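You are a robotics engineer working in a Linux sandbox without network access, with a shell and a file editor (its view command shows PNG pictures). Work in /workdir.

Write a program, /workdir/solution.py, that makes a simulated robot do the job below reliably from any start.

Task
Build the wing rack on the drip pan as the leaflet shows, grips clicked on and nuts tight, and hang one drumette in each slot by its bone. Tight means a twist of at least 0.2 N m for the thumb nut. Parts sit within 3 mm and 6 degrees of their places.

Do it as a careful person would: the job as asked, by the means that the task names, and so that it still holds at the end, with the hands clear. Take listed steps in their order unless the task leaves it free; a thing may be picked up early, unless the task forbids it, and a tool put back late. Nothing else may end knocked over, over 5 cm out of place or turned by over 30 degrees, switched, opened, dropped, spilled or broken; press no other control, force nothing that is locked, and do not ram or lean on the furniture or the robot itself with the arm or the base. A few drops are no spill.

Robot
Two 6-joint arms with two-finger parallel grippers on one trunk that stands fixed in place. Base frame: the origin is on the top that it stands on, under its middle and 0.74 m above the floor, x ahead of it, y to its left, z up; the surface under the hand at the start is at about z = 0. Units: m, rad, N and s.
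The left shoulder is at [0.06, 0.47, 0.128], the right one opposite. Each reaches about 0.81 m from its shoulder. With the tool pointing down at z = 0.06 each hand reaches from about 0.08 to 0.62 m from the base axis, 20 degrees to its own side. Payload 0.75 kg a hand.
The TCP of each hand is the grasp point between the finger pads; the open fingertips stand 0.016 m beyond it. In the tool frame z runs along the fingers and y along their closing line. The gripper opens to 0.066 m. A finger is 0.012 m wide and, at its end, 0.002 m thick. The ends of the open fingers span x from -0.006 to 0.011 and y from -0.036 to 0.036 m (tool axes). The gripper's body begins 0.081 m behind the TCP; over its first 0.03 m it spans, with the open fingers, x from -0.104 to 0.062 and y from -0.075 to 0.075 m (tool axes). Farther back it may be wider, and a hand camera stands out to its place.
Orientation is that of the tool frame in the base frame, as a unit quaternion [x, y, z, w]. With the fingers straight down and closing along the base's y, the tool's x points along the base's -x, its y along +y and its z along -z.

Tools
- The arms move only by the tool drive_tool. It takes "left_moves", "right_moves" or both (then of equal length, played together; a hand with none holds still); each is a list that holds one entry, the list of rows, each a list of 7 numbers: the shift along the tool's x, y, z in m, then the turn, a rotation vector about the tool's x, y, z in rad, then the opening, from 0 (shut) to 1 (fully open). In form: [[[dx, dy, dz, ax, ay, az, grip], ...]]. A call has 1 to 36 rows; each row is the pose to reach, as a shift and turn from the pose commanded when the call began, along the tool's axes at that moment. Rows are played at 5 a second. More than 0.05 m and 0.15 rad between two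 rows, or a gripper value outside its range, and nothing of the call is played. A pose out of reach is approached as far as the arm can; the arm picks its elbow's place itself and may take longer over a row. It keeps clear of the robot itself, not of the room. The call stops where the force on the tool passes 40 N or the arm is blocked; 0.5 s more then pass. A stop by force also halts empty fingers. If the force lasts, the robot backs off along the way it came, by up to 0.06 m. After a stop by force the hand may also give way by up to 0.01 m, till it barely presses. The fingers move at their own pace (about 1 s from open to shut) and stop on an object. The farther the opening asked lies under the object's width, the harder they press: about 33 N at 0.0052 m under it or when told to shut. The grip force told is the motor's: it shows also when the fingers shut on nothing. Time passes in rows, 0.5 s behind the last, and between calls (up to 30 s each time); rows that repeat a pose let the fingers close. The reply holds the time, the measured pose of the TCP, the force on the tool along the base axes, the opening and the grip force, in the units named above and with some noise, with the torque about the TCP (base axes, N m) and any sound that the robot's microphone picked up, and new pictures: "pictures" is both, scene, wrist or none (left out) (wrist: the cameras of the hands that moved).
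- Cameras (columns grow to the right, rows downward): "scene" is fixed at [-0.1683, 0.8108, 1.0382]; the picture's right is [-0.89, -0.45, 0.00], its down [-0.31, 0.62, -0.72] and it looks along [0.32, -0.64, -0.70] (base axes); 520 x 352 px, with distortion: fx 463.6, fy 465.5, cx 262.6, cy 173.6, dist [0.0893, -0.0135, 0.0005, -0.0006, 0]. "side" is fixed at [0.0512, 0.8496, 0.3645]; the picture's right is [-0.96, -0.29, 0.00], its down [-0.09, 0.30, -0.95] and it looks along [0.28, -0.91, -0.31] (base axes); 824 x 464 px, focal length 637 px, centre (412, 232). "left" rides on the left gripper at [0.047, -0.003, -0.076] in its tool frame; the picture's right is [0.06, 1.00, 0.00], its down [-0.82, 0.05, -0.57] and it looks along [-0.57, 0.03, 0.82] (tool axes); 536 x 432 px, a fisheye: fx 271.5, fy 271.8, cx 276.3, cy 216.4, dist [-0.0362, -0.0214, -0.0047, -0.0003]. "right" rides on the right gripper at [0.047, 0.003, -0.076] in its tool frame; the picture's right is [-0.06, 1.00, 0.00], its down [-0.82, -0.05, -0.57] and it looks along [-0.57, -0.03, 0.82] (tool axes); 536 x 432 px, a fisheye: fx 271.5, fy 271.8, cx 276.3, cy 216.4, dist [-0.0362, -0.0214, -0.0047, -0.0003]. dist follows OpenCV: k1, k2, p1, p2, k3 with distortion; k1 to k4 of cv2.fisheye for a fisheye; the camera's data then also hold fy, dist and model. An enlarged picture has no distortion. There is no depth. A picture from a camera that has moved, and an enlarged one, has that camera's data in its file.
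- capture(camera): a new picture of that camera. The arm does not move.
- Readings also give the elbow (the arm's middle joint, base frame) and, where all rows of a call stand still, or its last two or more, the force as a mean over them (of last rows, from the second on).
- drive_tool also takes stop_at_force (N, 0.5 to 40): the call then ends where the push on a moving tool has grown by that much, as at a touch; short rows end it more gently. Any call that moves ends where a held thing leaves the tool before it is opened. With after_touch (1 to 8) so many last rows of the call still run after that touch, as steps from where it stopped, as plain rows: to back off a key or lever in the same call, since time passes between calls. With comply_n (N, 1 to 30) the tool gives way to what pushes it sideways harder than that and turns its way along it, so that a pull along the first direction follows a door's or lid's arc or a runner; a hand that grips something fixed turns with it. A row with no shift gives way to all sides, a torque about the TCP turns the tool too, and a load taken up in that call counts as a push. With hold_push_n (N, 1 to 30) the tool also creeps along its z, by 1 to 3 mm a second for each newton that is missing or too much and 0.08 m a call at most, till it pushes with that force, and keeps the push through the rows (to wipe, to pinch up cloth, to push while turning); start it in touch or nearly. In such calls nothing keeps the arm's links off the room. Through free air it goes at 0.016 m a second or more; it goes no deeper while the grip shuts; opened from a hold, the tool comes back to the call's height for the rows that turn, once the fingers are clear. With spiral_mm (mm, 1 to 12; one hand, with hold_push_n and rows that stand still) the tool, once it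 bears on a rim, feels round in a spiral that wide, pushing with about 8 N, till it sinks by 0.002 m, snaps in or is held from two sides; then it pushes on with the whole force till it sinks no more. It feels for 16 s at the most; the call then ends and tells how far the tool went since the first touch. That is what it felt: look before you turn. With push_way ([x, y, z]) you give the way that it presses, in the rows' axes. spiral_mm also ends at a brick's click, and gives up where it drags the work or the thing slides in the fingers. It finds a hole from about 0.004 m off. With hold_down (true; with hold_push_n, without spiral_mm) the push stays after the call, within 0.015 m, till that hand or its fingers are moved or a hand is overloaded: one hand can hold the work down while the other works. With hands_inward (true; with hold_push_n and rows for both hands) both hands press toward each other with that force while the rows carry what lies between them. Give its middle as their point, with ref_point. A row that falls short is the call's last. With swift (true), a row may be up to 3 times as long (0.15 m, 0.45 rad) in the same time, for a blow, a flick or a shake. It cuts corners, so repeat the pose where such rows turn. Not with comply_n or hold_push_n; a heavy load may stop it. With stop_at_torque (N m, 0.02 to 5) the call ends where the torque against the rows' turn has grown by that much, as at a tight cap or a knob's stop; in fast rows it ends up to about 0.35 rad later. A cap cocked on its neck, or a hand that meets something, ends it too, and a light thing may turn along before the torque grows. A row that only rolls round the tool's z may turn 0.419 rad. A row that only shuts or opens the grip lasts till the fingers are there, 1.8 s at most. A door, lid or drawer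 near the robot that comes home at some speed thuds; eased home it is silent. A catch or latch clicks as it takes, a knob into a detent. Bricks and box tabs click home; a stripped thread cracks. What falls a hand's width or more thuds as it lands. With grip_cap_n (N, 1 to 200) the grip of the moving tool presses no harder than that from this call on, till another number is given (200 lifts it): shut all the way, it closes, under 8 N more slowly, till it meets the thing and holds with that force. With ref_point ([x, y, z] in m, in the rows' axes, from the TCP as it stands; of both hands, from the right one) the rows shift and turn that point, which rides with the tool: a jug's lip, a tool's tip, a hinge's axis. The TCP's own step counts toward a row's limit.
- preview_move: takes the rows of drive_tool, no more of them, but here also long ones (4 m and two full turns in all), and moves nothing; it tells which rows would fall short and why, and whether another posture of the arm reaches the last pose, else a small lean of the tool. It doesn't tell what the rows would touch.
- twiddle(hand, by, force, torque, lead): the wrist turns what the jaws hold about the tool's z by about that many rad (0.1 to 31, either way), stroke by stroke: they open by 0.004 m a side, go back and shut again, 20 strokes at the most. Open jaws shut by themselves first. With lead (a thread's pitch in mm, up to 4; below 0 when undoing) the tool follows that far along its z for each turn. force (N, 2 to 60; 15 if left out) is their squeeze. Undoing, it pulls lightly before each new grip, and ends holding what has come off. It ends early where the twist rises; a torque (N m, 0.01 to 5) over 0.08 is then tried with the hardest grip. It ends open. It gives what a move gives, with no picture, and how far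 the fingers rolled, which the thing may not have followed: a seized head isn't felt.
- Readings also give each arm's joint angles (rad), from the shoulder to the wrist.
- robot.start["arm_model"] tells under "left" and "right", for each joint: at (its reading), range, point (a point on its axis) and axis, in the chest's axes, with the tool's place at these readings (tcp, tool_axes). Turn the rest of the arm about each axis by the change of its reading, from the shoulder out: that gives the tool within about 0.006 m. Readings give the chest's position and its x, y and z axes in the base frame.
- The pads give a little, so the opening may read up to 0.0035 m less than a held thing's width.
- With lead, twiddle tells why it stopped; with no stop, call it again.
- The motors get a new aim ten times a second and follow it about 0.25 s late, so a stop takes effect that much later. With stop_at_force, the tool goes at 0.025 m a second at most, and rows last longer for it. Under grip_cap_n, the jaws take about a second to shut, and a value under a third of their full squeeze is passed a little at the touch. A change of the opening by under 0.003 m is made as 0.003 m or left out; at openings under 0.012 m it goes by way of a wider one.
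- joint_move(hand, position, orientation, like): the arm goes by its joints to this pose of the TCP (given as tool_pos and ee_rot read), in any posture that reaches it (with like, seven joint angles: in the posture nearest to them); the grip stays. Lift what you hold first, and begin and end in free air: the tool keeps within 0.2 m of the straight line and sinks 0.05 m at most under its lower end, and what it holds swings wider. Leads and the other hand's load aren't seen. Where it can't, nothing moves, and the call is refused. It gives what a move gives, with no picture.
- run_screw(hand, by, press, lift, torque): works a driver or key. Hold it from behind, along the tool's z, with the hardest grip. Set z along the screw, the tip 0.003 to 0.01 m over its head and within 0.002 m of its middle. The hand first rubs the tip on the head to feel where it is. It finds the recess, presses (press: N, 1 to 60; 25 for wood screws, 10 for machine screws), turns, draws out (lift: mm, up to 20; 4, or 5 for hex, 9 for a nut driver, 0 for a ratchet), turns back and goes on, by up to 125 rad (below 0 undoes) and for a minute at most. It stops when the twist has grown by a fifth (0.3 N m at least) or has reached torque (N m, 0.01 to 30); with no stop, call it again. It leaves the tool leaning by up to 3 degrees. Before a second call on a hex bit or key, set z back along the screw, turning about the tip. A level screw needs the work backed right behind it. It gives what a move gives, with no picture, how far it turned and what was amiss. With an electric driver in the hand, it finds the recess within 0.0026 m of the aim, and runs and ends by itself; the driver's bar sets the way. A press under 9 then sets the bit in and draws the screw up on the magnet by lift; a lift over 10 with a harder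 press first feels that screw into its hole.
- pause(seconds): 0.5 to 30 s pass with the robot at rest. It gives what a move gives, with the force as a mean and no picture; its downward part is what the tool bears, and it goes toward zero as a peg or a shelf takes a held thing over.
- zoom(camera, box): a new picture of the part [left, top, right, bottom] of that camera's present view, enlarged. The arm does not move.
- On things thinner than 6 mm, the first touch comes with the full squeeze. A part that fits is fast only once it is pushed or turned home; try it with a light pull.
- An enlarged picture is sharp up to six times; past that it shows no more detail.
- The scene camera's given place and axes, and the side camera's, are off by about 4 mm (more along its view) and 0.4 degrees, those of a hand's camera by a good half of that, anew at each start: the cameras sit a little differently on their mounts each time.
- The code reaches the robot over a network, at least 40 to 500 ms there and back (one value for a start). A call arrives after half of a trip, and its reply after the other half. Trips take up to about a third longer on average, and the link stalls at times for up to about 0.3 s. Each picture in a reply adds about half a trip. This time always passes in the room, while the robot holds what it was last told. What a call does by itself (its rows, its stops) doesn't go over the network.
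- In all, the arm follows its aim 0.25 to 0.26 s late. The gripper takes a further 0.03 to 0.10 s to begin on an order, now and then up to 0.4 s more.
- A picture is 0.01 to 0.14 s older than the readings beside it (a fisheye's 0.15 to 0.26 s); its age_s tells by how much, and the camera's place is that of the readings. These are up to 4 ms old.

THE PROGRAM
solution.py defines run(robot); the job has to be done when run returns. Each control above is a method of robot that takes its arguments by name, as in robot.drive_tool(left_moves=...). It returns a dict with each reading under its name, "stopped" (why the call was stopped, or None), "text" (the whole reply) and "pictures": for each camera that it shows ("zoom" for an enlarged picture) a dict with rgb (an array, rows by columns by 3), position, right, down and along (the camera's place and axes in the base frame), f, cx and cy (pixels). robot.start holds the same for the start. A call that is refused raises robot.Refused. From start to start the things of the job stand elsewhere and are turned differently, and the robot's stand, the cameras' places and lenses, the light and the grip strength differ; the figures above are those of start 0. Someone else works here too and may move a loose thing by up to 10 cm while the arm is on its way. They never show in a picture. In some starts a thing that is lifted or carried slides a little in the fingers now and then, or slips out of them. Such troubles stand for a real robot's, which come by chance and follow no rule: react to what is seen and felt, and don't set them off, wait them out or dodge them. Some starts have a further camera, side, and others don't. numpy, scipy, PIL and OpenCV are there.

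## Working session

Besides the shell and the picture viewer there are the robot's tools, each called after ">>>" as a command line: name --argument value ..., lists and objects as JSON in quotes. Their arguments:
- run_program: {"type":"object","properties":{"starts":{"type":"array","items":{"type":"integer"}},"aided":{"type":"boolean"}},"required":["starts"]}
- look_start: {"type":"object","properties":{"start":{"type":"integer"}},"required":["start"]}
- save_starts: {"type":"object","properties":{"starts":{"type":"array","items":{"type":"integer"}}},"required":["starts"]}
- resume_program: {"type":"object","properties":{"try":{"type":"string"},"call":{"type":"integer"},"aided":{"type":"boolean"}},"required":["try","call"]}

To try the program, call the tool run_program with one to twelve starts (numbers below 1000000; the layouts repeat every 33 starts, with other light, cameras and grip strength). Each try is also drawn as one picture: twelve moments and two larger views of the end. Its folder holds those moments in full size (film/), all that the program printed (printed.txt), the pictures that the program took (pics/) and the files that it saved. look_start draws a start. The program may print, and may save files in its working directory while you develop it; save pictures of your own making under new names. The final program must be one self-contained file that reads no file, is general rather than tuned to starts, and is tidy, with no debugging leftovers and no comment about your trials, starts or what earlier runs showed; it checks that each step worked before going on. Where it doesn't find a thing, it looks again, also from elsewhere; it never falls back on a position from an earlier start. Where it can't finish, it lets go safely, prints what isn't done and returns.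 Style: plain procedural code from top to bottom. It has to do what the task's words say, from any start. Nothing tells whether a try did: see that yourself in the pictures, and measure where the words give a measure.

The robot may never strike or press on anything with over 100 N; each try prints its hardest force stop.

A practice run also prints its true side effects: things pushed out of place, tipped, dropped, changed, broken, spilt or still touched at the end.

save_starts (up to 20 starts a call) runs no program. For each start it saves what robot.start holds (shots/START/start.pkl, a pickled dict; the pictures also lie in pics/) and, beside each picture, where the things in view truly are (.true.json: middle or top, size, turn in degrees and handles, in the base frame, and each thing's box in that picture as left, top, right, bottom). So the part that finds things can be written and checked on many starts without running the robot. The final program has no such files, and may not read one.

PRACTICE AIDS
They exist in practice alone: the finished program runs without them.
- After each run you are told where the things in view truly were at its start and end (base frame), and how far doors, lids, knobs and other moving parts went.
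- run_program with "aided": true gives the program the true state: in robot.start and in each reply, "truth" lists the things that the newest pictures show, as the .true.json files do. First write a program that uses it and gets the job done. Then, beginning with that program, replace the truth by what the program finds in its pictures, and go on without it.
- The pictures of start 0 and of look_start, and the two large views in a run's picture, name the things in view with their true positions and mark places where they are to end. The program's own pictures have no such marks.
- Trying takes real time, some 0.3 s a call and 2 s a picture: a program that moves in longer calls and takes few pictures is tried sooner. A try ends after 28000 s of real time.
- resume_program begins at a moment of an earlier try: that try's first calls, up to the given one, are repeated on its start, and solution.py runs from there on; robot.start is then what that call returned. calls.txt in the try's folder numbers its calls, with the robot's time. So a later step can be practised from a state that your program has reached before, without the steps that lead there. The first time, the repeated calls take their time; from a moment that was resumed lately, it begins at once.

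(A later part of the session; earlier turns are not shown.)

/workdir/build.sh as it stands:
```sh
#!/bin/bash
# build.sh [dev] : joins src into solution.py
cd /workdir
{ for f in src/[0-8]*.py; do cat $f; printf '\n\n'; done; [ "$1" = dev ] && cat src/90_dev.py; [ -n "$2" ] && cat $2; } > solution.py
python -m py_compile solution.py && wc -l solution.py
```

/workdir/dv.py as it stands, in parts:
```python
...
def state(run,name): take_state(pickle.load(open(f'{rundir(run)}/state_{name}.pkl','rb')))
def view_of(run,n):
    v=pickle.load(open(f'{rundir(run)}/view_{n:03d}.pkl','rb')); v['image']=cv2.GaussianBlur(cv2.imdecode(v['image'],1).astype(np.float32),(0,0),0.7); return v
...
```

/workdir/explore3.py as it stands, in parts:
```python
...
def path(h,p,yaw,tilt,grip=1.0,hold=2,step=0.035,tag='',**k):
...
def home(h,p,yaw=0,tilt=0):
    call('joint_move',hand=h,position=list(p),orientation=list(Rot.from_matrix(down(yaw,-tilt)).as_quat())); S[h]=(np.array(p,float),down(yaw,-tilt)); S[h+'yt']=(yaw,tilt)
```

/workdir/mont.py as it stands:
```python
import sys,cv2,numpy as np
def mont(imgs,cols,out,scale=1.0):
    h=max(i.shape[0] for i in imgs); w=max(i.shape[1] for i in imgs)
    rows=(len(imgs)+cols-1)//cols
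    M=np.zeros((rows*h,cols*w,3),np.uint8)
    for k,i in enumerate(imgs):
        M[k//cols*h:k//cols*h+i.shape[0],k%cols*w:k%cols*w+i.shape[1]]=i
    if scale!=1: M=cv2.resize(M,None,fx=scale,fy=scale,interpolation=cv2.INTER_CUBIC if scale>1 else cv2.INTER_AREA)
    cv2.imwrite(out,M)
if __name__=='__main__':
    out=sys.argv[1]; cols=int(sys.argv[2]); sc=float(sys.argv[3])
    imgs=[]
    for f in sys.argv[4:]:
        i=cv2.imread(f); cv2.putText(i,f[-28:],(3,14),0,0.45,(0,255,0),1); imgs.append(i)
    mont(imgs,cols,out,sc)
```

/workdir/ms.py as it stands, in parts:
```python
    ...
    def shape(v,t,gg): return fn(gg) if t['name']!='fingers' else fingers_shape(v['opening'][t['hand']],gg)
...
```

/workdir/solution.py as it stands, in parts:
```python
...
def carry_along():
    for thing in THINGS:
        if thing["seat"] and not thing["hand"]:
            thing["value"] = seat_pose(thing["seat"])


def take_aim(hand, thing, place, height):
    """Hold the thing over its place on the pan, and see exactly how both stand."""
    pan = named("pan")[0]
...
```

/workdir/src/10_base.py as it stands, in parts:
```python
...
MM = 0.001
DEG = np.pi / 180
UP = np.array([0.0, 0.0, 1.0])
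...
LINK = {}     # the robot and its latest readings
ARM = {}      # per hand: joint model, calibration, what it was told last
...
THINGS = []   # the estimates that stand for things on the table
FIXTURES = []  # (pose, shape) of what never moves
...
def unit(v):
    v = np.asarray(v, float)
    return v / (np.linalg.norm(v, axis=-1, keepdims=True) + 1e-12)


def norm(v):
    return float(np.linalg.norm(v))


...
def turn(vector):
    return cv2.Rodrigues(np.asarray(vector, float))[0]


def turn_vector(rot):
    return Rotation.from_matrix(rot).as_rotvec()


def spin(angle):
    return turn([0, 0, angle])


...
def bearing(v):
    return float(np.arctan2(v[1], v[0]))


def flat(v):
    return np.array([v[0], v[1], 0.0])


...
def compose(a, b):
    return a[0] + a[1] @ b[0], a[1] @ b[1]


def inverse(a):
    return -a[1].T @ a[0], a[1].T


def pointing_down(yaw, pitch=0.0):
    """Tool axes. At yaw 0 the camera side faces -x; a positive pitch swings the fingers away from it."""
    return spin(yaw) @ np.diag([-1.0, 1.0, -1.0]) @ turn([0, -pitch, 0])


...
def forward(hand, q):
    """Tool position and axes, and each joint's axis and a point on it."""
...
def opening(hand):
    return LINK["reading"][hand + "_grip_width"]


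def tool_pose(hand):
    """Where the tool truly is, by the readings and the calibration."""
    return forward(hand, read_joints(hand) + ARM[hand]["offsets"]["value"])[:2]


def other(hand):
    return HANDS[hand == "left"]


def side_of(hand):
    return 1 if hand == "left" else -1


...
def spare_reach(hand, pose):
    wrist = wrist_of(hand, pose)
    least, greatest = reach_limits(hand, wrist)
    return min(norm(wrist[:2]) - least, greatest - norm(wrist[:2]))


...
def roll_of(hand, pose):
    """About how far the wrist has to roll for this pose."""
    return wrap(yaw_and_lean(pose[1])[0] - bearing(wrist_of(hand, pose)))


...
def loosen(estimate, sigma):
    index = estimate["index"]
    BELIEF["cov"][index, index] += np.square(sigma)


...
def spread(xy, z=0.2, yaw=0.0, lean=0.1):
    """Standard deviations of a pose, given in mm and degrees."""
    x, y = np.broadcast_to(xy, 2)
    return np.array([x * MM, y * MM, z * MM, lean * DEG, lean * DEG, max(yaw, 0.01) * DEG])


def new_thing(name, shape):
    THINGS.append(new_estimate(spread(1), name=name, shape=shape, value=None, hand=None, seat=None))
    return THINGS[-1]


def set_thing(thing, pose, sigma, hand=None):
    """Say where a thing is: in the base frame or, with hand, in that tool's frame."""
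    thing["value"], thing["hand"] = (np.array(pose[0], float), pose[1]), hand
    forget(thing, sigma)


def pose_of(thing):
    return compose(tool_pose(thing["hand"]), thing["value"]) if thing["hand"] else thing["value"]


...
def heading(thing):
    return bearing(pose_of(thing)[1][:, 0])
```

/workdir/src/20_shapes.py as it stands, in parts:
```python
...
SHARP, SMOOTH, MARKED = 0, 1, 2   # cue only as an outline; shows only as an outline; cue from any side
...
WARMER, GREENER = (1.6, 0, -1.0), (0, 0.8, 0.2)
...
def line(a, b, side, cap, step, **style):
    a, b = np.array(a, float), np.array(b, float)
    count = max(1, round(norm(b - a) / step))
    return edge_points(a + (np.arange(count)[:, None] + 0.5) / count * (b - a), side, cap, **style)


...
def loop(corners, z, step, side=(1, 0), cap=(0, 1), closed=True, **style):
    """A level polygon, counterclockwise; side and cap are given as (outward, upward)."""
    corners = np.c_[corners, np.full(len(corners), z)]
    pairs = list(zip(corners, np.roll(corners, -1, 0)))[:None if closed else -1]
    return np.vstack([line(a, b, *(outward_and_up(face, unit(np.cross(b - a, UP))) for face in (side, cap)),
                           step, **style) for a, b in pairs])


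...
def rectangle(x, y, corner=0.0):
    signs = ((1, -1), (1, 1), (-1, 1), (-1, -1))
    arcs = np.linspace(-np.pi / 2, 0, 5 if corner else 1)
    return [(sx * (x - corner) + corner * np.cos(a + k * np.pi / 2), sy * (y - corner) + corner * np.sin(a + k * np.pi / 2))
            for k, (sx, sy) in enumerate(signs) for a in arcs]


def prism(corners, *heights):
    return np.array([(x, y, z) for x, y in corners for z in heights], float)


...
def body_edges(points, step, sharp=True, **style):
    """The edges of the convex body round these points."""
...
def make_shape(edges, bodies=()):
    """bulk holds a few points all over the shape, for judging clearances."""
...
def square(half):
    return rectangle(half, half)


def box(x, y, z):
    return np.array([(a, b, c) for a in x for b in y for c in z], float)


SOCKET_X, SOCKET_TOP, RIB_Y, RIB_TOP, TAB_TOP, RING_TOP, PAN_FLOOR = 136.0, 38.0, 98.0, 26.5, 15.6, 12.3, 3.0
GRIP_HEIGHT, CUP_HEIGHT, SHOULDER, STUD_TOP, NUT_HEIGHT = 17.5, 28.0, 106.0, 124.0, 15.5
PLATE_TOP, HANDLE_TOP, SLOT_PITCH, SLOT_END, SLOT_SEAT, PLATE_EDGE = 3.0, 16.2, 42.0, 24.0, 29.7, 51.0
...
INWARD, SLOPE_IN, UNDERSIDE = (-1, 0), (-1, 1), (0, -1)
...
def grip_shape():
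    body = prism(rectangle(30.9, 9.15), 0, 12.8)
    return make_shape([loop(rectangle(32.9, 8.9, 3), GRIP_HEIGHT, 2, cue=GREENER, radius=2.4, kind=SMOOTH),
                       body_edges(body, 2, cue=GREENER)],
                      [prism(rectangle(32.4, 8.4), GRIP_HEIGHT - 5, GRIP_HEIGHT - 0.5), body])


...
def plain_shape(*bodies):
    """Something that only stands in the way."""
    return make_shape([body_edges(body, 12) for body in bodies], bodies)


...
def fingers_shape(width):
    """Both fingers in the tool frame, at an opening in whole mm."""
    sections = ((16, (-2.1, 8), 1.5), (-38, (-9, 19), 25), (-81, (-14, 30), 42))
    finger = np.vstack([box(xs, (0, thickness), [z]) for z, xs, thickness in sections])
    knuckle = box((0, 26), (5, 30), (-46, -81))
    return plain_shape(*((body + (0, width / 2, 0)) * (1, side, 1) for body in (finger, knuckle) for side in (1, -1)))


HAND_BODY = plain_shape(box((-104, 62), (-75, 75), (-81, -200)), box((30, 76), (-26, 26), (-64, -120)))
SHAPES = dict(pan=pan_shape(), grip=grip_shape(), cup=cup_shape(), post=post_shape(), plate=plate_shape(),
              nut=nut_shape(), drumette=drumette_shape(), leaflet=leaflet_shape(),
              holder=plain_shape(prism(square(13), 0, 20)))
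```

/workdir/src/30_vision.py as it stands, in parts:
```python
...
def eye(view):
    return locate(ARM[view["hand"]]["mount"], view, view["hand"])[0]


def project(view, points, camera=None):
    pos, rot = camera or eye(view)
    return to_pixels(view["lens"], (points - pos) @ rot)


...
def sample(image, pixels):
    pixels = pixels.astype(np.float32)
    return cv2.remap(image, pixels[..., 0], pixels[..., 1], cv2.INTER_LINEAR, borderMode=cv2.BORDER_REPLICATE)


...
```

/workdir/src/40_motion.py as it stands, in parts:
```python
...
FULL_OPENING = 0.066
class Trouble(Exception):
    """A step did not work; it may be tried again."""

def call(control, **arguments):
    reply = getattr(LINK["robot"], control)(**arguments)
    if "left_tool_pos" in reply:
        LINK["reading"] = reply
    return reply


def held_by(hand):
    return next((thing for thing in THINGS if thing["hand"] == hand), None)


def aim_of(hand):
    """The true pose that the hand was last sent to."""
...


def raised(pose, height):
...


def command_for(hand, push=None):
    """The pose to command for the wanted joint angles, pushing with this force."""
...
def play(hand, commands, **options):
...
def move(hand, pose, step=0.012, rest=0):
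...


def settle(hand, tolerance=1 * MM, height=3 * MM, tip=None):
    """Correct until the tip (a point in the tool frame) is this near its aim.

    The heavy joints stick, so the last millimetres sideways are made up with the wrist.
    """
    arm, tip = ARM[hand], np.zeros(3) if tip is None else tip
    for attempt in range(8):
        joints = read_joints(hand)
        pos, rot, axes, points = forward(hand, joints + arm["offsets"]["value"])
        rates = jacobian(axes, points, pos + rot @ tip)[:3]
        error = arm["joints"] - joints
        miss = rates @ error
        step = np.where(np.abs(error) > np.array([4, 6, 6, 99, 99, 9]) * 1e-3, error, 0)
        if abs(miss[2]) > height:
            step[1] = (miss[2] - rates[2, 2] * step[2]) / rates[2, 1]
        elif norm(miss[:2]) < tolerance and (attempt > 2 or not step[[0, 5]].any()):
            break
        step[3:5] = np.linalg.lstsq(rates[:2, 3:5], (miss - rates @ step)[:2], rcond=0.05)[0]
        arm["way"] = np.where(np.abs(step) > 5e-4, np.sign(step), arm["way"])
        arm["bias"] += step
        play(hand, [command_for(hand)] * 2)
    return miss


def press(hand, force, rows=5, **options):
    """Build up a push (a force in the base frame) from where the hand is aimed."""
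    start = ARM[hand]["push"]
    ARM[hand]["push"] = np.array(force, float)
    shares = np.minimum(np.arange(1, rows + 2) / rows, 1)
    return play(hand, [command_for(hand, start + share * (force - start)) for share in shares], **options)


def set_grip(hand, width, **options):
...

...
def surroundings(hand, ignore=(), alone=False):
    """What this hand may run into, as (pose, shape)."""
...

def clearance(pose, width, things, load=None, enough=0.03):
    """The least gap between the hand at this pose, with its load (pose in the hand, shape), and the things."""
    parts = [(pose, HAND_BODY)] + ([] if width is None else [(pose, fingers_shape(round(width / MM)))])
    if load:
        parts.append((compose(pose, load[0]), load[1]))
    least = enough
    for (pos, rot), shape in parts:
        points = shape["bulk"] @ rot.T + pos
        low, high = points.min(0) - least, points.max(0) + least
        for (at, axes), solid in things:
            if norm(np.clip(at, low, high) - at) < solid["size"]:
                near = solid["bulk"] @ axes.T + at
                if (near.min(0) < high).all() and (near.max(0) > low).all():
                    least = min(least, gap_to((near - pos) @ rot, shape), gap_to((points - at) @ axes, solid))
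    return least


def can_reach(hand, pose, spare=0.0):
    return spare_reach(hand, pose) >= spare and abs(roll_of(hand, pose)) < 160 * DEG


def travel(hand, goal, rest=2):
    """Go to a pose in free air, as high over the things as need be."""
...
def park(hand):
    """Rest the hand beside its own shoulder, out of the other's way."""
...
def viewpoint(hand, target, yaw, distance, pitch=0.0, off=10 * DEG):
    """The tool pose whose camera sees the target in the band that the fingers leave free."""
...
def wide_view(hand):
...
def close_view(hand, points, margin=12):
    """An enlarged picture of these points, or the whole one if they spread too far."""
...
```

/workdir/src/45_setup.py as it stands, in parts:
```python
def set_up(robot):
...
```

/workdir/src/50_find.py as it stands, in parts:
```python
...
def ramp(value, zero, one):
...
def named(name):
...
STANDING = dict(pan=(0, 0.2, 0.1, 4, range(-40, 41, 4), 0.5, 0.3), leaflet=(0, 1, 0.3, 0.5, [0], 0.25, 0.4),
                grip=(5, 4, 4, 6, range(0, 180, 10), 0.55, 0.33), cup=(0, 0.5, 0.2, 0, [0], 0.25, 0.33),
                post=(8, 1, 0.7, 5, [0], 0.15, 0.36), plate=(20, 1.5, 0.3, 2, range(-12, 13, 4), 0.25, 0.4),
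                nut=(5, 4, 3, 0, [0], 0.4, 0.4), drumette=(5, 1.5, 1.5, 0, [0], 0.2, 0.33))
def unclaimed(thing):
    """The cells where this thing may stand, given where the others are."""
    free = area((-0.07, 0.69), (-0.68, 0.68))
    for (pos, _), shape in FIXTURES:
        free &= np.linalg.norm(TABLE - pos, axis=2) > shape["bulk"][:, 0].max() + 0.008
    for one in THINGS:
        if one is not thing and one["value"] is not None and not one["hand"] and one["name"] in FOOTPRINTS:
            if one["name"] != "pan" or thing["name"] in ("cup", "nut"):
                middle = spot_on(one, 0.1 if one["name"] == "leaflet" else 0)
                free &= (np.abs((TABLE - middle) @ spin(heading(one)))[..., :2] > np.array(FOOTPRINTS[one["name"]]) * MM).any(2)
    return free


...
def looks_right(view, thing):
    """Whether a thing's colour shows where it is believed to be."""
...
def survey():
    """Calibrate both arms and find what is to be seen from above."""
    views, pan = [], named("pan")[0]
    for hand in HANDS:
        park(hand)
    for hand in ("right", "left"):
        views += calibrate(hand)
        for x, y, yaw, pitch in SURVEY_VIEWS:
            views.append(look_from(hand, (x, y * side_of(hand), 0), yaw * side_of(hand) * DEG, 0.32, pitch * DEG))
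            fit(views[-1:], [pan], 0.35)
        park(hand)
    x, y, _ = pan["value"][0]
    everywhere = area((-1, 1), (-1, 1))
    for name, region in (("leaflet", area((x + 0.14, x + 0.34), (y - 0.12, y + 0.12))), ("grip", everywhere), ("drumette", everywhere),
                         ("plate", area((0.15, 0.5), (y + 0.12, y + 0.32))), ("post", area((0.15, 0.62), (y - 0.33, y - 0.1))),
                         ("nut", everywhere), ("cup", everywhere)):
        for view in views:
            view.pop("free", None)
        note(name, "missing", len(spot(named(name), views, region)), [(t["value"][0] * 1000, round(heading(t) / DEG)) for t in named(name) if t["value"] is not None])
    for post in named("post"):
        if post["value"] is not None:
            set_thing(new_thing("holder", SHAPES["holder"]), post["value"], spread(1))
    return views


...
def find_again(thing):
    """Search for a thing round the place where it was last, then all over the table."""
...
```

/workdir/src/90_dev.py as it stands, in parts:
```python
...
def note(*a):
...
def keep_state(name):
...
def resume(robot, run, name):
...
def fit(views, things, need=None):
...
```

```bash
cd /workdir && python - <<'EOF'
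s=open('src/20_shapes.py').read()
s=s.replace('''    return make_shape([loop(rectangle(32.9, 8.9, 3), GRIP_HEIGHT, 2, cue=GREENER, radius=2.4, kind=SMOOTH),
                       body_edges(body, 2, cue=GREENER)],''','''    cap, style = rectangle(32.9, 8.9, 3), dict(cue=GREENER, radius=2.4, kind=SMOOTH)
    return make_shape([loop(cap, GRIP_HEIGHT, 2, **style), loop(cap, GRIP_HEIGHT - 4.8, 2, cap=UNDERSIDE, **style),
                       body_edges(body, 2, cue=GREENER)],''')
s=s.replace('''              holder=plain_shape(prism(square(13), 0, 20)))''','''              board=plain_shape(box((-234, 66), (-54, 54), (-8, 0)), *(prism(square(13), 0, 20) + (x, 0, 0) for x in (-44, 44))),
              rest=plain_shape(box((-150, 150), (-54, 54), (-20, -1))))
PAN_BULK = plain_shape(box((-155, 155), (-85, 85), (0, 20)), box((-36, 36), (-108, 108), (12, 33)))''')
open('src/20_shapes.py','w').write(s)

s=open('src/50_find.py').read()
s=s.replace('''    for post in named("post"):
        if post["value"] is not None:
            set_thing(new_thing("holder", SHAPES["holder"]), post["value"], spread(1))
    return views
''','''    for thing in THINGS:
        if thing["value"] is None and thing["name"] not in ("leaflet", "drumette"):
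            find_again(thing)
    near, far = sorted((post["value"][0] for post in named("post")), key=lambda pos: pos[0])
    FIXTURES.append((((near + far) / 2, spin(bearing(far - near))), SHAPES["board"]))
    FIXTURES.append((named("plate")[0]["value"], SHAPES["rest"]))
''')
s=s.replace('''    for (pos, _), shape in FIXTURES:
        free &= np''','''    for (pos, _), shape in FIXTURES[:3]:
        free &= np''')
open('src/50_find.py','w').write(s)

s=open('src/40_motion.py').read()
s=s.replace('''        LINK["reading"] = reply
    return reply
''','''        LINK["reading"] = reply
    LINK["heard"] = LINK.get("heard", "") + str(reply.get("heard") or "")
    return reply
''')
s=s.replace('''def clearance(pose, width, things, load=None, enough=0.03):
    """The least gap between the hand at this pose, with its load (pose in the hand, shape), and the things."""
    parts = [(pose, HAND_BODY)] + ([] if width is None else [(pose, fingers_shape(round(width / MM)))])
    if load:
        parts.append((compose(pose, load[0]), load[1]))
    least = enough
''','''def least_gap(parts, things, enough=0.03):
    """The least gap between two lists of (pose, shape)."""
    least = enough
''')
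s=s.replace('''def can_reach(''','''def clearance(pose, width, things, load=None):
    """The least gap between the hand at this pose, with its load (pose in the hand, shape), and the things."""
    parts = [(pose, HAND_BODY)] + ([] if width is None else [(pose, fingers_shape(round(width / MM)))])
    return least_gap(parts + ([(compose(pose, load[0]), load[1])] if load else []), things)


def can_reach(''')
s=s.replace('''def settle(hand, tolerance=1 * MM, height=3 * MM, tip=None):''','''def settle(hand, tolerance=1 * MM, height=3 * MM, tip=None, roll=0.009):''')
s=s.replace('''np.array([4, 6, 6, 99, 99, 9]) * 1e-3, error, 0)''','''[0.004, 0.006, 0.006, 1, 1, roll], error, 0)''')
s=s.replace('''def press(hand, force, rows=5, **options):
    """Build up a push (a force in the base frame) from where the hand is aimed."""
    start = ARM[hand]["push"]
    ARM[hand]["push"] = np.array(force, float)
    shares = np.minimum(np.arange(1, rows + 2) / rows, 1)
    return play(hand, [command_for(hand, start + share * (force - start)) for share in shares], **options)
''','''def press(hand, force):
    """Build up a downward push from where the hand is aimed, or take it back."""
    start, end = ARM[hand]["push"], -force * UP
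    ARM[hand]["push"], rows = end, int(norm(end - start) / 4) + 1
    play(hand, [command_for(hand, start + min(row / rows, 1) * (end - start)) for row in range(1, rows + 2)])
''')
open('src/40_motion.py','w').write(s)
EOF
cat > src/60_handle.py <<'EOF'
# ---------------------------------------------------------------- choosing a grasp

def hold(height, inset, width, openings, yaws, offsets=(0,), pitches=range(-30, 41, 10), best=0, ahead=3, force=200):
    """The ways to take a kind: at what height on it, how far from the fingertips, and so on (mm, degrees, N)."""
    grasps = []
    for yaw in yaws:
        for pitch in pitches:
            for offset in offsets:
                rot = pointing_down(yaw * DEG, pitch * DEG)
                pos = (np.array([offset, 0, height]) - rot @ [ahead, 0, 16 - inset]) * MM
                cost = abs(pitch - best) / 20 + (pitch < 0) * 0.2 + abs(offset) / 8
                grasps += [dict(pose=(pos, rot), pitch=pitch, offset=offset, width=width * MM, opening=wide * MM, force=force,
                                cost=cost + (openings[0] - wide) / 8) for wide in openings]
    return sorted(grasps, key=lambda grasp: grasp["cost"])


ALL_ROUND = range(0, 360, 30)
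GRASPS = dict(grip=hold(11, 5, 18.3, (34, 25), (0, 180), (0, -20, 20)),
              cup=hold(21, 7, 45, (62, 54), ALL_ROUND, force=15),
              post=hold(88, 10, 16, (34,), (0, 90, 180, 270), best=10),
              plate=hold(11, 6, 4.8, (24,), (0, 180), pitches=(0, 10, 20)),
              nut=hold(10, 6, 26.2, (42, 35), ALL_ROUND, ahead=0.5),
              drumette=hold(75.7, 4.5, 18.5, (38,), ALL_ROUND, best=10),
              pan=hold(9, 3, 56.2, (66,), ALL_ROUND, pitches=(0, 10, 20)))
# the yaws at which each kind looks the same
SYMMETRY = dict(grip=(0, 180), cup=ALL_ROUND, post=(0, 90, 180, 270), plate=(0, 180), nut=ALL_ROUND, drumette=ALL_ROUND, pan=(0,))
IN_HAND = np.array([0.8 * MM, 0.5 * MM, 0.8 * MM, 0.7 * DEG, 1.0 * DEG, 0.7 * DEG])
SLIPPED = np.array([4 * MM, 0.5 * MM, 4 * MM, 1 * DEG, 8 * DEG, 1.5 * DEG])


def turned_by(pose, yaw):
    return pose[0], pose[1] @ spin(yaw)


def stance_cost(hand, pose, width, things, lift):
    """How awkward it is for the hand to stand here and to rise by lift."""
    spare = min(spare_reach(hand, pose), spare_reach(hand, raised(pose, lift)))
    if not can_reach(hand, pose) or spare < 0:
        return np.inf
    gap = min(clearance(raised(pose, height), width, things) for height in (0, lift))
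    body = min(clearance(raised(pose, height), None, things) for height in (0, lift))
    cost = 4 * ramp(gap, 0.006, 0) ** 2 + 40 * ramp(gap, 0.0005, -0.005) + 4 * ramp(body, 0.02, 0) ** 2 + ramp(spare, 0.02, 0)
    return cost + (roll_of(hand, pose) / np.pi) ** 2


def plan_move(thing, start, goal, lifts=(0.01, 0.01), suits=None):
    """The hand, grasp and final yaw that take a thing from start to goal most easily; cost is infinite if none does."""
    best = dict(cost=np.inf)
    for hand in HANDS:
        things, known = surroundings(hand, [thing], alone=True), {}

        def cost_at(pose, width, lift):
            key = (*pose[0].round(4), *pose[1].round(2).ravel(), width)
            if key not in known:
                known[key] = stance_cost(hand, pose, width, things, lift)
            return known[key]

        for grasp in GRASPS[thing["name"]]:
            if grasp["cost"] < min(best["cost"], 15):
                taking = grasp["cost"] + cost_at(compose(start, grasp["pose"]), grasp["opening"], lifts[0])
                for yaw in np.array(SYMMETRY[thing["name"]]) * DEG if taking < min(best["cost"], 15) else ():
                    end = compose(turned_by(goal, yaw), grasp["pose"])
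                    if suits is None or suits(hand, grasp, end):
                        cost = taking + cost_at(end, grasp["width"] + 0.006, lifts[1])
                        if cost < min(best["cost"], 15):
                            best = dict(cost=cost, thing=thing, hand=hand, grasp=grasp, yaw=yaw)
    return best


# ---------------------------------------------------------------- taking things up and setting them down

def outline_of(thing, low=-1.0, high=1.0):
    pos, rot = pose_of(thing)
    points = thing["shape"]["bulk"]
    return points[(points[:, 2] > low) & (points[:, 2] < high)] @ rot.T + pos


def fit_either(views, things, thing, usual, unusual, need):
    """Fit with the usual uncertainty of one thing, or with the unusual one if that shows clearly better."""
    which, value, shares = [one is thing for one in things].index(True), thing["value"], []
    for sigma in (usual, unusual):
        set_thing(thing, value, sigma, thing["hand"])
        shares.append(fit(views, things)[which])
    set_thing(thing, value, unusual if shares[1] > shares[0] + 0.05 else usual, thing["hand"])
    note("either", thing["name"], np.array(shares) * 100)
    return min(fit(views, things, need)) >= need


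def examine(hand, thing):
    """See from close by exactly how a thing stands."""
    name, (pos, rot) = thing["name"], thing["value"]
    _, z, lean, turned, _, _, least_share = STANDING[name]
    views = [wide_view(hand) if name in ("plate", "pan") else close_view(hand, outline_of(thing), 22)]
    if name == "pan":
        loosen(thing, spread(3, 0.05, 1, 0.02))
        seen = fit(views, [thing], least_share)[0] >= least_share
    else:
        thing["value"] = pos, spin(heading(thing))
        seen = fit_either(views, [thing], thing, spread(4, z, turned, 0.3), spread(4, z, turned, 1.5 * lean), least_share)
    if not seen or norm(thing["value"][0] - pos) > 0.015 or not looks_right(views[0], thing):
        thing["value"] = pos, rot
        raise Lost(thing)


def take(hand, thing, grasp):
    """Shut the fingers on a thing."""
    name, arm = thing["name"], ARM[hand]
    park(other(hand))
    arm["grip"] = max(grasp["opening"] / FULL_OPENING, 0.8)
    top = thing["shape"]["bulk"][:, 2].max() - grasp["pose"][0][2] + 0.016
    travel(hand, raised(compose(pose_of(thing), grasp["pose"]), top + 0.035))
    examine(hand, thing)
    pose = compose(pose_of(thing), grasp["pose"])
    arm["grip"] = grasp["opening"] / FULL_OPENING
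    move(hand, raised(pose, min(top + 0.004, 0.03)))
    settle(hand, 1.2 * MM)
    move(hand, pose, 0.005)
    miss = settle(hand, 0.8 * MM, 1.2 * MM)
    pos, rot = compose(inverse(tool_pose(hand)), pose_of(thing))
    set_grip(hand, 0, grip_cap_n=grasp["force"])
    note("take", name, "miss", miss * 1000, "width", opening(hand) * 1000, "force", LINK["reading"][hand + "_gripper_force"], "moved", (tool_pose(hand)[0] - pose[0]) * 1000)
    if not grasp["width"] - 0.005 < opening(hand) < grasp["width"] + 0.003:
        set_grip(hand, grasp["opening"])
        raise Lost(thing)
    square_on = inverse(grasp["pose"])
    pitched = turn_vector(rot @ square_on[1].T) * [0, 1, 0]
    set_thing(thing, (pos * [1, 0, 1], turn(pitched) @ square_on[1]), IN_HAND, hand)


def tool_for(thing, goal):
    return compose(goal, inverse(thing["value"]))


def rise(hand, height, step=0.012):
    move(hand, raised(aim_of(hand), height), step)


def let_go(hand, margin=8 * MM):
    """Open a little and draw the hand up clear of the thing."""
    thing = held_by(hand)
    press(hand, 0)
    pose = pose_of(thing)
    set_grip(hand, opening(hand) + margin + 2 * MM)
    set_thing(thing, pose, spread(1.5, 1, 1.5, 1))
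    rise(hand, outline_of(thing)[:, 2].max() - aim_of(hand)[0][2] + 0.045)
    ARM[hand]["grip"] = 1.0


def seat(x=0.0, y=0.0, z=0.0):
    """A place on the pan, in mm."""
    return np.array([x, y, z]) * MM, np.eye(3)


def seat_pose(place):
    return compose(named("pan")[0]["value"], place)


def off_seat(thing, place):
    """How far a thing is from a place, along the pan's axes."""
    return (pose_of(thing)[0] - seat_pose(place)[0]) @ seat_pose(place)[1] @ place[1].T


def carry_along():
    for thing in THINGS:
        if thing["seat"] and not thing["hand"]:
            thing["value"] = seat_pose(thing["seat"])


def take_aim(hand, thing, place, height, guides=()):
    """Hold the thing over its place on the pan, and see exactly how both stand."""
    pan = named("pan")[0]
    pos, rot = raised(tool_for(thing, seat_pose(place)), height)
    travel(hand, (pos - 0.015 * unit(flat(rot[:, 0])), rot))
    target = seat_pose(place)[0] + (height - 0.018) * UP + 0.02 * np.array([[1, 1, 0], [1, -1, 0], [-1, 1, 0], [-1, -1, 0]])
    views = [wide_view(hand), close_view(hand, np.vstack([outline_of(thing, high=0.03), target]))]
    loosen(pan, spread(1.5, 0.05, 0.5, 0.02))
    seen = fit_either(views, [pan, thing, *guides], thing, IN_HAND, SLIPPED, 0.3)
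    carry_along()
    if not seen:
        raise Trouble(f"the pan or the {thing['name']} is not where it should be")


def lower_into(hand, thing, place, depth, force, guides=(), roll=0.009):
    """Lower the held thing into its place, which it enters at this height over its seat, and press it home."""
    for _ in range(4):
        take_aim(hand, thing, place, depth + 0.018, guides)
        goal = tool_for(thing, seat_pose(place))
        move(hand, raised(goal, depth + 0.004), 0.006)
        miss = settle(hand, 0.4 * MM, 1.5 * MM, thing["value"][0], roll)
        move(hand, raised(goal, depth - 0.005), 0.003)
        press(hand, 4)
        note("enter", thing["name"], "miss", miss * 1000, "off", off_seat(thing, place) * 1000, "depth", depth * 1000)
        if off_seat(thing, place)[2] < depth - 0.003:
            move(hand, goal, 0.005)
            press(hand, force)
            note("home", thing["name"], "off", off_seat(thing, place) * 1000, LINK["reading"][hand + "_ft_force"])
            if off_seat(thing, place)[2] < 0.003:
                return
        press(hand, 0)
        move(hand, raised(goal, depth + 0.01), 0.005)
    raise Trouble(f"the {thing['name']} does not go into its place")


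def set_down(hand, thing, place):
    take_aim(hand, thing, place, 0.03)
    move(hand, raised(tool_for(thing, seat_pose(place)), 0.004), 0.008)
    settle(hand, 1.5 * MM)
    rise(hand, -0.004, 0.003)
    press(hand, 3)
    let_go(hand)
EOF
cat > src/70_job.py <<'EOF'
# ---------------------------------------------------------------- the steps of the leaflet

POST_FOOT = PAN_FLOOR
PLATE_FOOT = POST_FOOT + SHOULDER
RACK_TOP = PLATE_FOOT + PLATE_TOP
HANGING = RACK_TOP + 7.0 - 75.7
JOB = dict(done=[])


def check_seated(hand, thing, place, tolerance=2.5 * MM):
    """Look whether a thing that was let go sits in its place; if so it belongs to the pan from now on."""
    pan, name = named("pan")[0], thing["name"]
    travel(hand, aim_of(hand), rest=1)
    views = [wide_view(hand)] + ([] if name == "plate" else [close_view(hand, outline_of(thing), 22)])
    loosen(pan, spread(1.5, 0.05, 0.5, 0.02))
    set_thing(thing, seat_pose(place), spread(3, 2, 2 * (name in ("grip", "post", "plate")), 1.5))
    shares = fit(views, [pan, thing], 0.3)
    off = off_seat(thing, place)
    note("seated", name, off * 1000, "lean", turn_vector(thing["value"][1] @ seat_pose(place)[1].T) / DEG)
    if min(shares) < 0.3 or norm(off) > tolerance:
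        raise Lost(thing)
    thing["seat"] = place


def click_on(hand, grip, place):
    LINK["heard"] = ""
    lower_into(hand, grip, place, (RIB_TOP - TAB_TOP) * MM, 24)
    if "snap" not in LINK["heard"]:
        press(hand, 32)
    if "snap" not in LINK["heard"]:
        raise Trouble("the grip did not click")
    let_go(hand, 6 * MM)


def set_in_ring(hand, cup, place):
    lower_into(hand, cup, place, (RING_TOP - PAN_FLOOR) * MM, 4)
    let_go(hand)


def plug_in(hand, post, place):
    lower_into(hand, post, place, (SOCKET_TOP - POST_FOOT) * MM, 15)
    let_go(hand)


def lay_on_posts(hand, plate, place):
    lower_into(hand, plate, place, (STUD_TOP - SHOULDER) * MM, 5, roll=0.003)
    let_go(hand)


def screw_on(hand, nut, place):
    raise Trouble("not yet")


def hang(hand, drumette, place):
    raise Trouble("not yet")


def working_place(pan):
    """The pose of the pan, near its present one, in which the arms reach all of the rack best."""
    pos, yaw = pan["value"][0], heading(pan)
    things = [(pose_of(one), one["shape"]) for one in THINGS if one["value"] is not None and one is not pan and not one["seat"]] + FIXTURES
    free = min(least_gap([(pan["value"], PAN_BULK)], things), 0.008)

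    def worth(pose):
        far, near, middle = (pose[0] + pose[1] @ [x * MM, 0, 0.15] for x in (SOCKET_X, -SOCKET_X, 0))
        margins = [max(spare_reach(hand, (far, pointing_down(0))) - 0.006 * (hand == "left") for hand in HANDS),
                   spare_reach("right", (far, pointing_down(-90 * DEG, 25 * DEG))),
                   spare_reach("left", (middle, pointing_down(0, 20 * DEG))), norm(near[:2]) - 0.115]
        return min(margins) - 0.05 * abs(pose[0][1] - pos[1]) - 0.02 * abs(bearing(pose[1][:, 0]))

    poses = [(np.array([x, pos[1] + dy, 0]), spin(yaw + change)) for x in np.arange(0.225, 0.28, 0.005)
             for dy in np.arange(-0.06, 0.041, 0.005) for change in np.arange(-12, 13, 2) * DEG]
    for goal in sorted(poses, key=worth, reverse=True):
        way = [(pos + share * (goal[0] - pos), spin(yaw + share * (bearing(goal[1][:, 0]) - yaw))) for share in (1, 0.75, 0.5, 0.25)]
        if all(least_gap([(pose, PAN_BULK)], things) >= free - MM for pose in way):
            note("working place", goal[0] * 1000, bearing(goal[1][:, 0]) / DEG, worth(goal) * 1000, "from", pos * 1000, yaw / DEG)
            return goal
    raise Trouble("there is no room to draw the pan nearer")


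def draw_pan_nearer():
    """Slide the pan by its ring to where both posts are in reach from straight above."""
    pan = named("pan")[0]
    goal = working_place(pan)
    riders = [thing for thing in THINGS if thing["seat"]]
    for thing in riders:
        thing["value"] = None
    plan = plan_move(pan, pan["value"], goal)
    carry_along()
    hand = plan["hand"]
    take(hand, pan, plan["grasp"])
    for _ in range(4):
        miss = flat(goal[0] - pose_of(pan)[0])
        note("slide", miss * 1000, (bearing(goal[1][:, 0]) - heading(pan)) / DEG)
        if norm(miss) < 2 * MM:
            break
        pos, rot = aim_of(hand)
        move(hand, (pos + miss, spin(bearing(goal[1][:, 0]) - heading(pan)) @ rot), 0.006)
    pos, rot = tool_pose(hand)
    move(hand, (flat(pos) + aim_of(hand)[0] * UP, rot), 0.005)
    let_go(hand)
    set_thing(pan, (flat(pan["value"][0]), spin(heading(pan))), spread(3, 0.2, 2))
    carry_along()
    rise(hand, 0.06)
    examine(hand, pan)
    carry_along()


def from_outside(hand, grasp, pose):
    """The fingers close along the rack, and the hand leans away from it."""
    pan = named("pan")[0]["value"]
    return (pose[1][:, 0] @ pan[1][:, 1]) * np.sign((pose[0] - pan[0]) @ pan[1][:, 1]) > 0.75


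FLOOR_DEPOTS = [seat(x, y, PAN_FLOOR) for x in (-75, 75) for y in (-42, 42)]
PLATE_DEPOTS = [seat(x, 0, RACK_TOP) for x in (-92, 92)]
# per kind: how it is fitted, how far it is lifted at either end, which grasps suit its place, and where it may be regrasped
FITTING = dict(grip=(click_on, (0.012, 0.015), lambda hand, grasp, pose: grasp["offset"] == 0 and abs(grasp["pitch"]) < 35, FLOOR_DEPOTS),
               cup=(set_in_ring, (0.012, 0.015), None, FLOOR_DEPOTS),
               post=(plug_in, (0.03, 0.04), None, []),
               plate=(lay_on_posts, (0.02, 0.023), None, []),
               nut=(screw_on, (0.012, 0.018), lambda hand, grasp, pose: grasp["pitch"] == 0, PLATE_DEPOTS),
               drumette=(hang, (0.02, 0.008), from_outside, []))


def plan_route(name, place):
    """The first move on the easiest way of any loose thing of this kind to the place; it may end at a depot."""
    _, lifts, suits, depots = FITTING[name]
    goal, loose = seat_pose(place), [thing for thing in named(name) if thing["value"] is not None and not thing["seat"]]
    if not loose:
        raise Lost(next(thing for thing in named(name) if not thing["seat"]))
    plans = [dict(plan_move(thing, thing["value"], goal, lifts, suits), place=place) for thing in loose]
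    for depot in depots if min(plan["cost"] for plan in plans) > 6 else ():
        for thing in loose:
            if all(one is thing or one["value"] is None or one["name"] in ("pan", "plate") or norm(one["value"][0] - seat_pose(depot)[0]) > 0.04 for one in THINGS):
                plan = plan_move(thing, thing["value"], seat_pose(depot))
                cost = plan["cost"] + plan_move(thing, seat_pose(depot), goal, lifts, suits)["cost"] + 2
                plans.append(dict(plan, cost=cost, place=depot))
    plan = min(plans, key=lambda plan: plan["cost"])
    if plan["cost"] == np.inf:
        raise Trouble(f"no {name} can be reached")
    note("plan", name, plan["hand"], "cost", plan["cost"], {k: plan["grasp"][k] for k in ("pitch", "offset", "opening")}, "to", plan["place"][0] * 1000, "from", plan["thing"]["value"][0] * 1000)
    return plan


def install(name, place):
    """Bring one thing of this kind to its place, by way of a depot if need be."""
    fit_in, lifts = FITTING[name][:2]
    for _ in range(8):
        try:
            plan = plan_route(name, place)
            hand, thing, goal = plan["hand"], plan["thing"], turned_by(plan["place"], plan["yaw"])
            take(hand, thing, plan["grasp"])
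            rise(hand, lifts[0], 0.008)
            keep_state("holding")
            if plan["place"] is place:
                fit_in(hand, thing, goal)
                return check_seated(hand, thing, goal)
            set_down(hand, thing, goal)
        except Lost as lost:
            note("LOST", lost.args[0]["name"])
            find_again(lost.args[0])
    raise Trouble(f"a {name} could not be brought to its place")


def steps():
    slots = (2.5 - np.arange(6)) * SLOT_PITCH
    return ([(f"grip {k + 1}", install, "grip", seat(0, y, TAB_TOP)) for k, y in enumerate((-RIB_Y, RIB_Y))]
            + [("steam cup", install, "cup", seat(0, 0, PAN_FLOOR)), ("room to work", draw_pan_nearer)]
            + [(f"post {k + 1}", install, "post", seat(x, 0, POST_FOOT)) for k, x in enumerate((-SOCKET_X, SOCKET_X))]
            + [("plate", install, "plate", seat(0, 0, PLATE_FOOT))]
            + [(f"nut {k + 1}", install, "nut", seat(x, 0, RACK_TOP)) for k, x in enumerate((-SOCKET_X, SOCKET_X))]
            + [(f"{hand} drumette {k + 1}", install, "drumette", seat(x, side_of(hand) * SLOT_SEAT, HANGING))
               for hand in HANDS for k, x in enumerate(slots)])
EOF
cat > src/80_main.py <<'EOF'
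def assemble():
    for label, step, *details in steps():
        if label not in JOB["done"]:
            note("STEP", label)
            step(*details)
            JOB["done"].append(label)
            keep_state(label.replace(" ", "_"))


def run(robot):
    set_up(robot)
    survey()
    keep_state("surveyed")
    assemble()
EOF
python - <<'EOF'
s=open('/workdir/src/40_motion.py').read()
s=s.replace('''def call(control''','''class Lost(Trouble):
    """A thing, given as the argument, is not where it was believed to be."""


def call(control''',1)
open('/workdir/src/40_motion.py','w').write(s)
EOF
cat > x.py <<'EOF'
def _run(robot):
    resume(robot, "012", "end")
    for t in named("holder"): THINGS[:] = [o for o in THINGS if o is not t]
    near, far = sorted((post["value"][0] for post in named("post")), key=lambda pos: pos[0])
    FIXTURES.append((((near + far) / 2, spin(bearing(far - near))), SHAPES["board"]))
    FIXTURES.append((named("plate")[0]["value"], SHAPES["rest"]))
    named("grip")[0]["seat"] = seat(0, -RIB_Y, TAB_TOP); JOB["done"] = ["grip 1"]
    assemble()
EOF
./build.sh dev x.py && python - <<'EOF'
import sys; sys.path.insert(0,'/workdir')
from dv import *
state('012','end')
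THINGS[:] = [o for o in THINGS if o['name']!='holder']
near, far = sorted((post["value"][0] for post in named("post")), key=lambda pos: pos[0])
FIXTURES.append((((near + far) / 2, spin(bearing(far - near))), SHAPES["board"]))
FIXTURES.append((named("plate")[0]["value"], SHAPES["rest"]))
named("grip")[0]["seat"] = seat(0, -RIB_Y, TAB_TOP)
for l,st,*d in steps()[1:3]:
    t0=time.time(); plan_route(*d); print(time.time()-t0)
named("grip")[1]["seat"] = seat(0, RIB_Y, TAB_TOP); named('cup')[0]['seat']=seat(0,0,3); carry_along()
t0=time.time(); g=working_place(named('pan')[0]); print(time.time()-t0); named('pan')[0]['value']=g; carry_along()
for l,st,*d in steps()[4:]:
    t0=time.time(); p=plan_route(*d); print(l,time.time()-t0); p['thing']['seat']=turned_by(d[1],p['yaw']); carry_along()
EOF
```

```text
1785 solution.pyTraceback (most recent call last):
  File "<stdin>", line 3, in <module>
  File "/workdir/dv.py", line 8, in state
    def state(run,name): take_state(pickle.load(open(f'{rundir(run)}/state_{name}.pkl','rb')))
                         ~~~~~~~~~~^^^^^^^^^^^^^^^^^^^^^^^^^^^^^^^^^^^^^^^^^^^^^^^^^^^^^^^^^^^
  File "/workdir/src/90_dev.py", line 32, in take_state
    t["shape"] = SHAPES[t["shape"]]
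                 ~~~~~~^^^^^^^^^^^^
KeyError: 'holder'
```

```bash
cd /workdir && sed -i 's/t\["shape"\] = SHAPES\[t\["shape"\]\]/t["shape"] = SHAPES.get(t["shape"])/' src/90_dev.py && ./build.sh dev x.py && cat > t29.py <<'EOF'
from dv import *
state('012','end')
THINGS[:] = [o for o in THINGS if o['name']!='holder']
near, far = sorted((post["value"][0] for post in named("post")), key=lambda pos: pos[0])
FIXTURES.append((((near + far) / 2, spin(bearing(far - near))), SHAPES["board"]))
FIXTURES.append((named("plate")[0]["value"], SHAPES["rest"]))
named("grip")[0]["seat"] = seat(0, -RIB_Y, TAB_TOP)
for l,st,*d in steps()[1:3]:
    t0=time.time(); plan_route(*d); print(time.time()-t0)
named("grip")[1]["seat"] = seat(0, RIB_Y, TAB_TOP); named('cup')[0]['seat']=seat(0,0,3); carry_along()
t0=time.time(); g=working_place(named('pan')[0]); print(time.time()-t0); named('pan')[0]['value']=g; carry_along()
for l,st,*d in steps()[4:]:
    t0=time.time(); p=plan_route(*d); print(l,time.time()-t0); p['thing']['seat']=turned_by(d[1],p['yaw']); carry_along()
EOF
python t29.py
```

```text
1785 solution.py
 112  204.4 plan grip right cost 14.35 {'pitch': 0, 'offset': 0, 'opening': 0.025} to [-75.  42.   3.] from [ 333.52 -264.18    5.39]
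5.86842155456543
 112  204.4 plan cup right cost 0.21 {'pitch': 0, 'offset': 0, 'opening': 0.062} to [0. 0. 3.] from [  88.42 -151.16    0.05]
0.3771095275878906
 112  204.4 working place [240.   -51.07   0.  ] -12.23 -10.39 from [367.42 -41.07  -0.1 ] -0.23
0.9801304340362549
 112  204.4 plan post right cost 0.87 {'pitch': 10, 'offset': 0, 'opening': 0.034} to [-136.    0.    3.] from [ 497.81 -240.22    9.13]
post 1 0.21227478981018066
 112  204.4 plan post right cost 0.07 {'pitch': 10, 'offset': 0, 'opening': 0.034} to [136.   0.   3.] from [ 409.71 -236.08    8.57]
post 2 0.03350973129272461
 112  204.4 plan plate left cost 0.78 {'pitch': 10, 'offset': 0, 'opening': 0.024} to [  0.   0. 109.] from [315.07 143.46  21.14]
plate 0.04328322410583496
 112  204.4 plan nut right cost 1.69 {'pitch': 0, 'offset': 0, 'opening': 0.042} to [-136.    0.  112.] from [ 464.88 -186.2     8.54]
nut 1 1.2215845584869385
 112  204.4 plan nut right cost 4.36 {'pitch': -20, 'offset': 0, 'opening': 0.042} to [ 92.   0. 112.] from [ 622.7  -323.8     1.85]
nut 2 3.0064311027526855
 112  204.4 plan drumette right cost 1.74 {'pitch': 10, 'offset': 0, 'opening': 0.038} to [105.   29.7  43.3] from [ 302.15 -483.16    4.88]
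left drumette 1 7.590811729431152
 112  204.4 plan drumette left cost 1.21 {'pitch': 10, 'offset': 0, 'opening': 0.038} to [63.  29.7 43.3] from [251.01 373.59   3.98]
left drumette 2 5.588269472122192
 112  204.4 plan drumette left cost 1.21 {'pitch': 10, 'offset': 0, 'opening': 0.038} to [21.  29.7 43.3] from [329.19 329.42   4.49]
left drumette 3 5.241546154022217
 112  204.4 plan drumette left cost 1.21 {'pitch': 10, 'offset': 0, 'opening': 0.038} to [-21.   29.7  43.3] from [265.76 313.49   3.39]
left drumette 4 4.972297668457031
 112  204.4 plan drumette left cost 1.22 {'pitch': 10, 'offset': 0, 'opening': 0.038} to [-63.   29.7  43.3] from [315.62 390.16   4.77]
left drumette 5 4.407175540924072
 112  204.4 plan drumette left cost 1.21 {'pitch': 0, 'offset': 0, 'opening': 0.038} to [-105.    29.7   43.3] from [200.46 295.79   6.34]
left drumette 6 3.9414961338043213
 112  204.4 plan drumette right cost 1.21 {'pitch': 10, 'offset': 0, 'opening': 0.038} to [105.  -29.7  43.3] from [ 362.65 -457.02    5.38]
right drumette 1 2.579468011856079
 112  204.4 plan drumette right cost 1.21 {'pitch': 0, 'offset': 0, 'opening': 0.038} to [ 63.  -29.7  43.3] from [ 423.75 -432.19    5.8 ]
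right drumette 2 2.3828670978546143
 112  204.4 plan drumette right cost 1.20 {'pitch': 0, 'offset': 0, 'opening': 0.038} to [ 21.  -29.7  43.3] from [ 278.07 -425.03    5.03]
right drumette 3 1.6741881370544434
 112  204.4 plan drumette right cost 1.20 {'pitch': 0, 'offset': 0, 'opening': 0.038} to [-21.  -29.7  43.3] from [ 398.08 -374.32    5.36]
right drumette 4 1.0720720291137695
 112  204.4 plan drumette right cost 1.20 {'pitch': 0, 'offset': 0, 'opening': 0.038} to [-63.  -29.7  43.3] from [ 339.83 -400.57    4.84]
right drumette 5 0.6350843906402588
 112  204.4 plan drumette left cost 2.76 {'pitch': 10, 'offset': 0, 'opening': 0.038} to [-105.   -29.7   43.3] from [187.08 355.87   4.9 ]
right drumette 6 0.30396008491516113
```

```bash
cd /workdir && sed -i 's/spare_reach("right", (far, pointing_down(-90 \* DEG, 25 \* DEG)))/spare_reach("right", (far, pointing_down(90 * DEG, 25 * DEG)))/' src/70_job.py && cat > x.py <<'EOF'
def _run(robot):
    resume(robot, "012", "end")
    for t in named("holder"): THINGS[:] = [o for o in THINGS if o is not t]
    park("left")
    place = np.array([0.3, -0.15, 0.2])
    travel("right", (place, pointing_down(0)))
    travel("left", viewpoint("left", place + [0, 0, 0.09], -90 * DEG, 0.27, 80 * DEG, 22 * DEG))
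    for yaw, grip in ((0, 1), (90, 1), (90, 0.3), (-90, 0.3), (180, 0.3), (45, 0.3)):
        ARM["right"]["grip"] = grip
        move("right", (place, pointing_down(yaw * DEG)), 0.03, rest=5)
        close_view("left", place + np.array([[0.11, 0, -0.02], [-0.11, 0, 0.19], [0.11, 0, 0.19]]), 5)
EOF
./build.sh dev x.py
```

```text
1788 solution.py
```

>>> resume_program --try "012_start0" --call 112

```text
start 0: the program ran to its end; ended at 250 s after 16 calls; force stops 0; side effects: none; picture: runs/014_start0/film.png
truly, at the start (base frame, m): drip pan middle [0.373, -0.04, 0.019], turned -90.0 degrees; steam cup middle [0.094, -0.151, 0.014], turned -116.0 degrees; rack post middle [0.416, -0.235, 0.07], turned -93.0 degrees; rack post middle [0.504, -0.24, 0.07], turned -93.0 degrees; slotted rack plate middle [0.321, 0.145, 0.03], turned -90.0 degrees; glazed drumette middle [0.192, 0.358, 0.047], turned 104.0 degrees; glazed drumette middle [0.207, 0.298, 0.047], turned 171.0 degrees; glazed drumette middle [0.256, 0.374, 0.047], turned -122.0 degrees; glazed drumette middle [0.272, 0.314, 0.047], turned -55.0 degrees; glazed drumette middle [0.321, 0.391, 0.047], turned 12.0 degrees; glazed drumette middle [0.336, 0.331, 0.047], turned 79.0 degrees; glazed drumette middle [0.285, -0.425, 0.047], turned 144.0 degrees; glazed drumette middle [0.309, -0.482, 0.047], turned -149.0 degrees; glazed drumette middle [0.346, -0.4, 0.047], turned -82.0 degrees; glazed drumette middle [0.371, -0.456, 0.047], turned -15.0 degrees; glazed drumette middle [0.407, -0.373, 0.047], turned 52.0 degrees
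truly, at the end (base frame, m): drip pan middle [0.373, -0.04, 0.019], turned -90.0 degrees; steam cup middle [0.094, -0.151, 0.014], turned -116.0 degrees; rack post middle [0.416, -0.235, 0.07], turned -93.0 degrees; rack post middle [0.504, -0.24, 0.07], turned -93.0 degrees; slotted rack plate middle [0.321, 0.145, 0.03], turned -90.0 degrees; glazed drumette middle [0.192, 0.358, 0.047], turned 104.0 degrees; glazed drumette middle [0.207, 0.298, 0.047], turned 171.0 degrees; glazed drumette middle [0.256, 0.374, 0.047], turned -122.0 degrees; glazed drumette middle [0.272, 0.314, 0.047], turned -55.0 degrees; glazed drumette middle [0.321, 0.391, 0.047], turned 12.0 degrees; glazed drumette middle [0.336, 0.331, 0.047], turned 79.0 degrees; glazed drumette middle [0.285, -0.425, 0.047], turned 144.0 degrees; glazed drumette middle [0.309, -0.482, 0.047], turned -149.0 degrees; glazed drumette middle [0.346, -0.4, 0.047], turned -82.0 degrees; glazed drumette middle [0.371, -0.456, 0.047], turned -15.0 degrees; glazed drumette middle [0.407, -0.373, 0.047], turned 52.0 degrees
```

```bash
cd /workdir && cat > t30.py <<'EOF'
from dv import *
state('014','end'); THINGS[:]=[t for t in THINGS if t['shape']]
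ims=[]
for n in range(1,7):
    v=view_of('014',n); pos,rot=forward('right',v['joints']['right']+ARM['right']['offsets']['value'])[:2]
    cam=eye(v)[0]; d=(cam-pos)@rot; ax=1 if abs(d[0])>abs(d[1]) else 0
    sc=2; g=np.stack(np.meshgrid(np.arange(-130,130,1/sc),np.arange(-230,30,1/sc)),-1)*MM
    P=np.zeros(g.shape[:2]+(3,)); P[...,ax]=g[...,0]; P[...,2]=g[...,1]
    I=(np.ascontiguousarray(sample(v['image'],project(v,P@rot.T+pos))[...,::-1]).clip(0,255)/255)**0.55*255; I=I.astype(np.uint8)
    for a in range(-120,130,20): cv2.line(I,((a+130)*sc,0),((a+130)*sc,520),(255,255,0) if a==0 else (120,120,60)); cv2.putText(I,str(a),((a+130)*sc-10,510),0,.33,(255,255,0))
    for a in range(-220,30,20): cv2.line(I,(0,(a+230)*sc),(520,(a+230)*sc),(120,120,60)); cv2.putText(I,str(a),(2,(a+230)*sc),0,.33,(255,255,0))
    cv2.putText(I,'xy'[ax]+' cam %s'%(d*1000).round(),(150,15),0,.5,(0,255,255)); ims.append(I)
mont(ims,3,'v/a.png',1)
EOF
python t30.py
```

```text
(no output)
```

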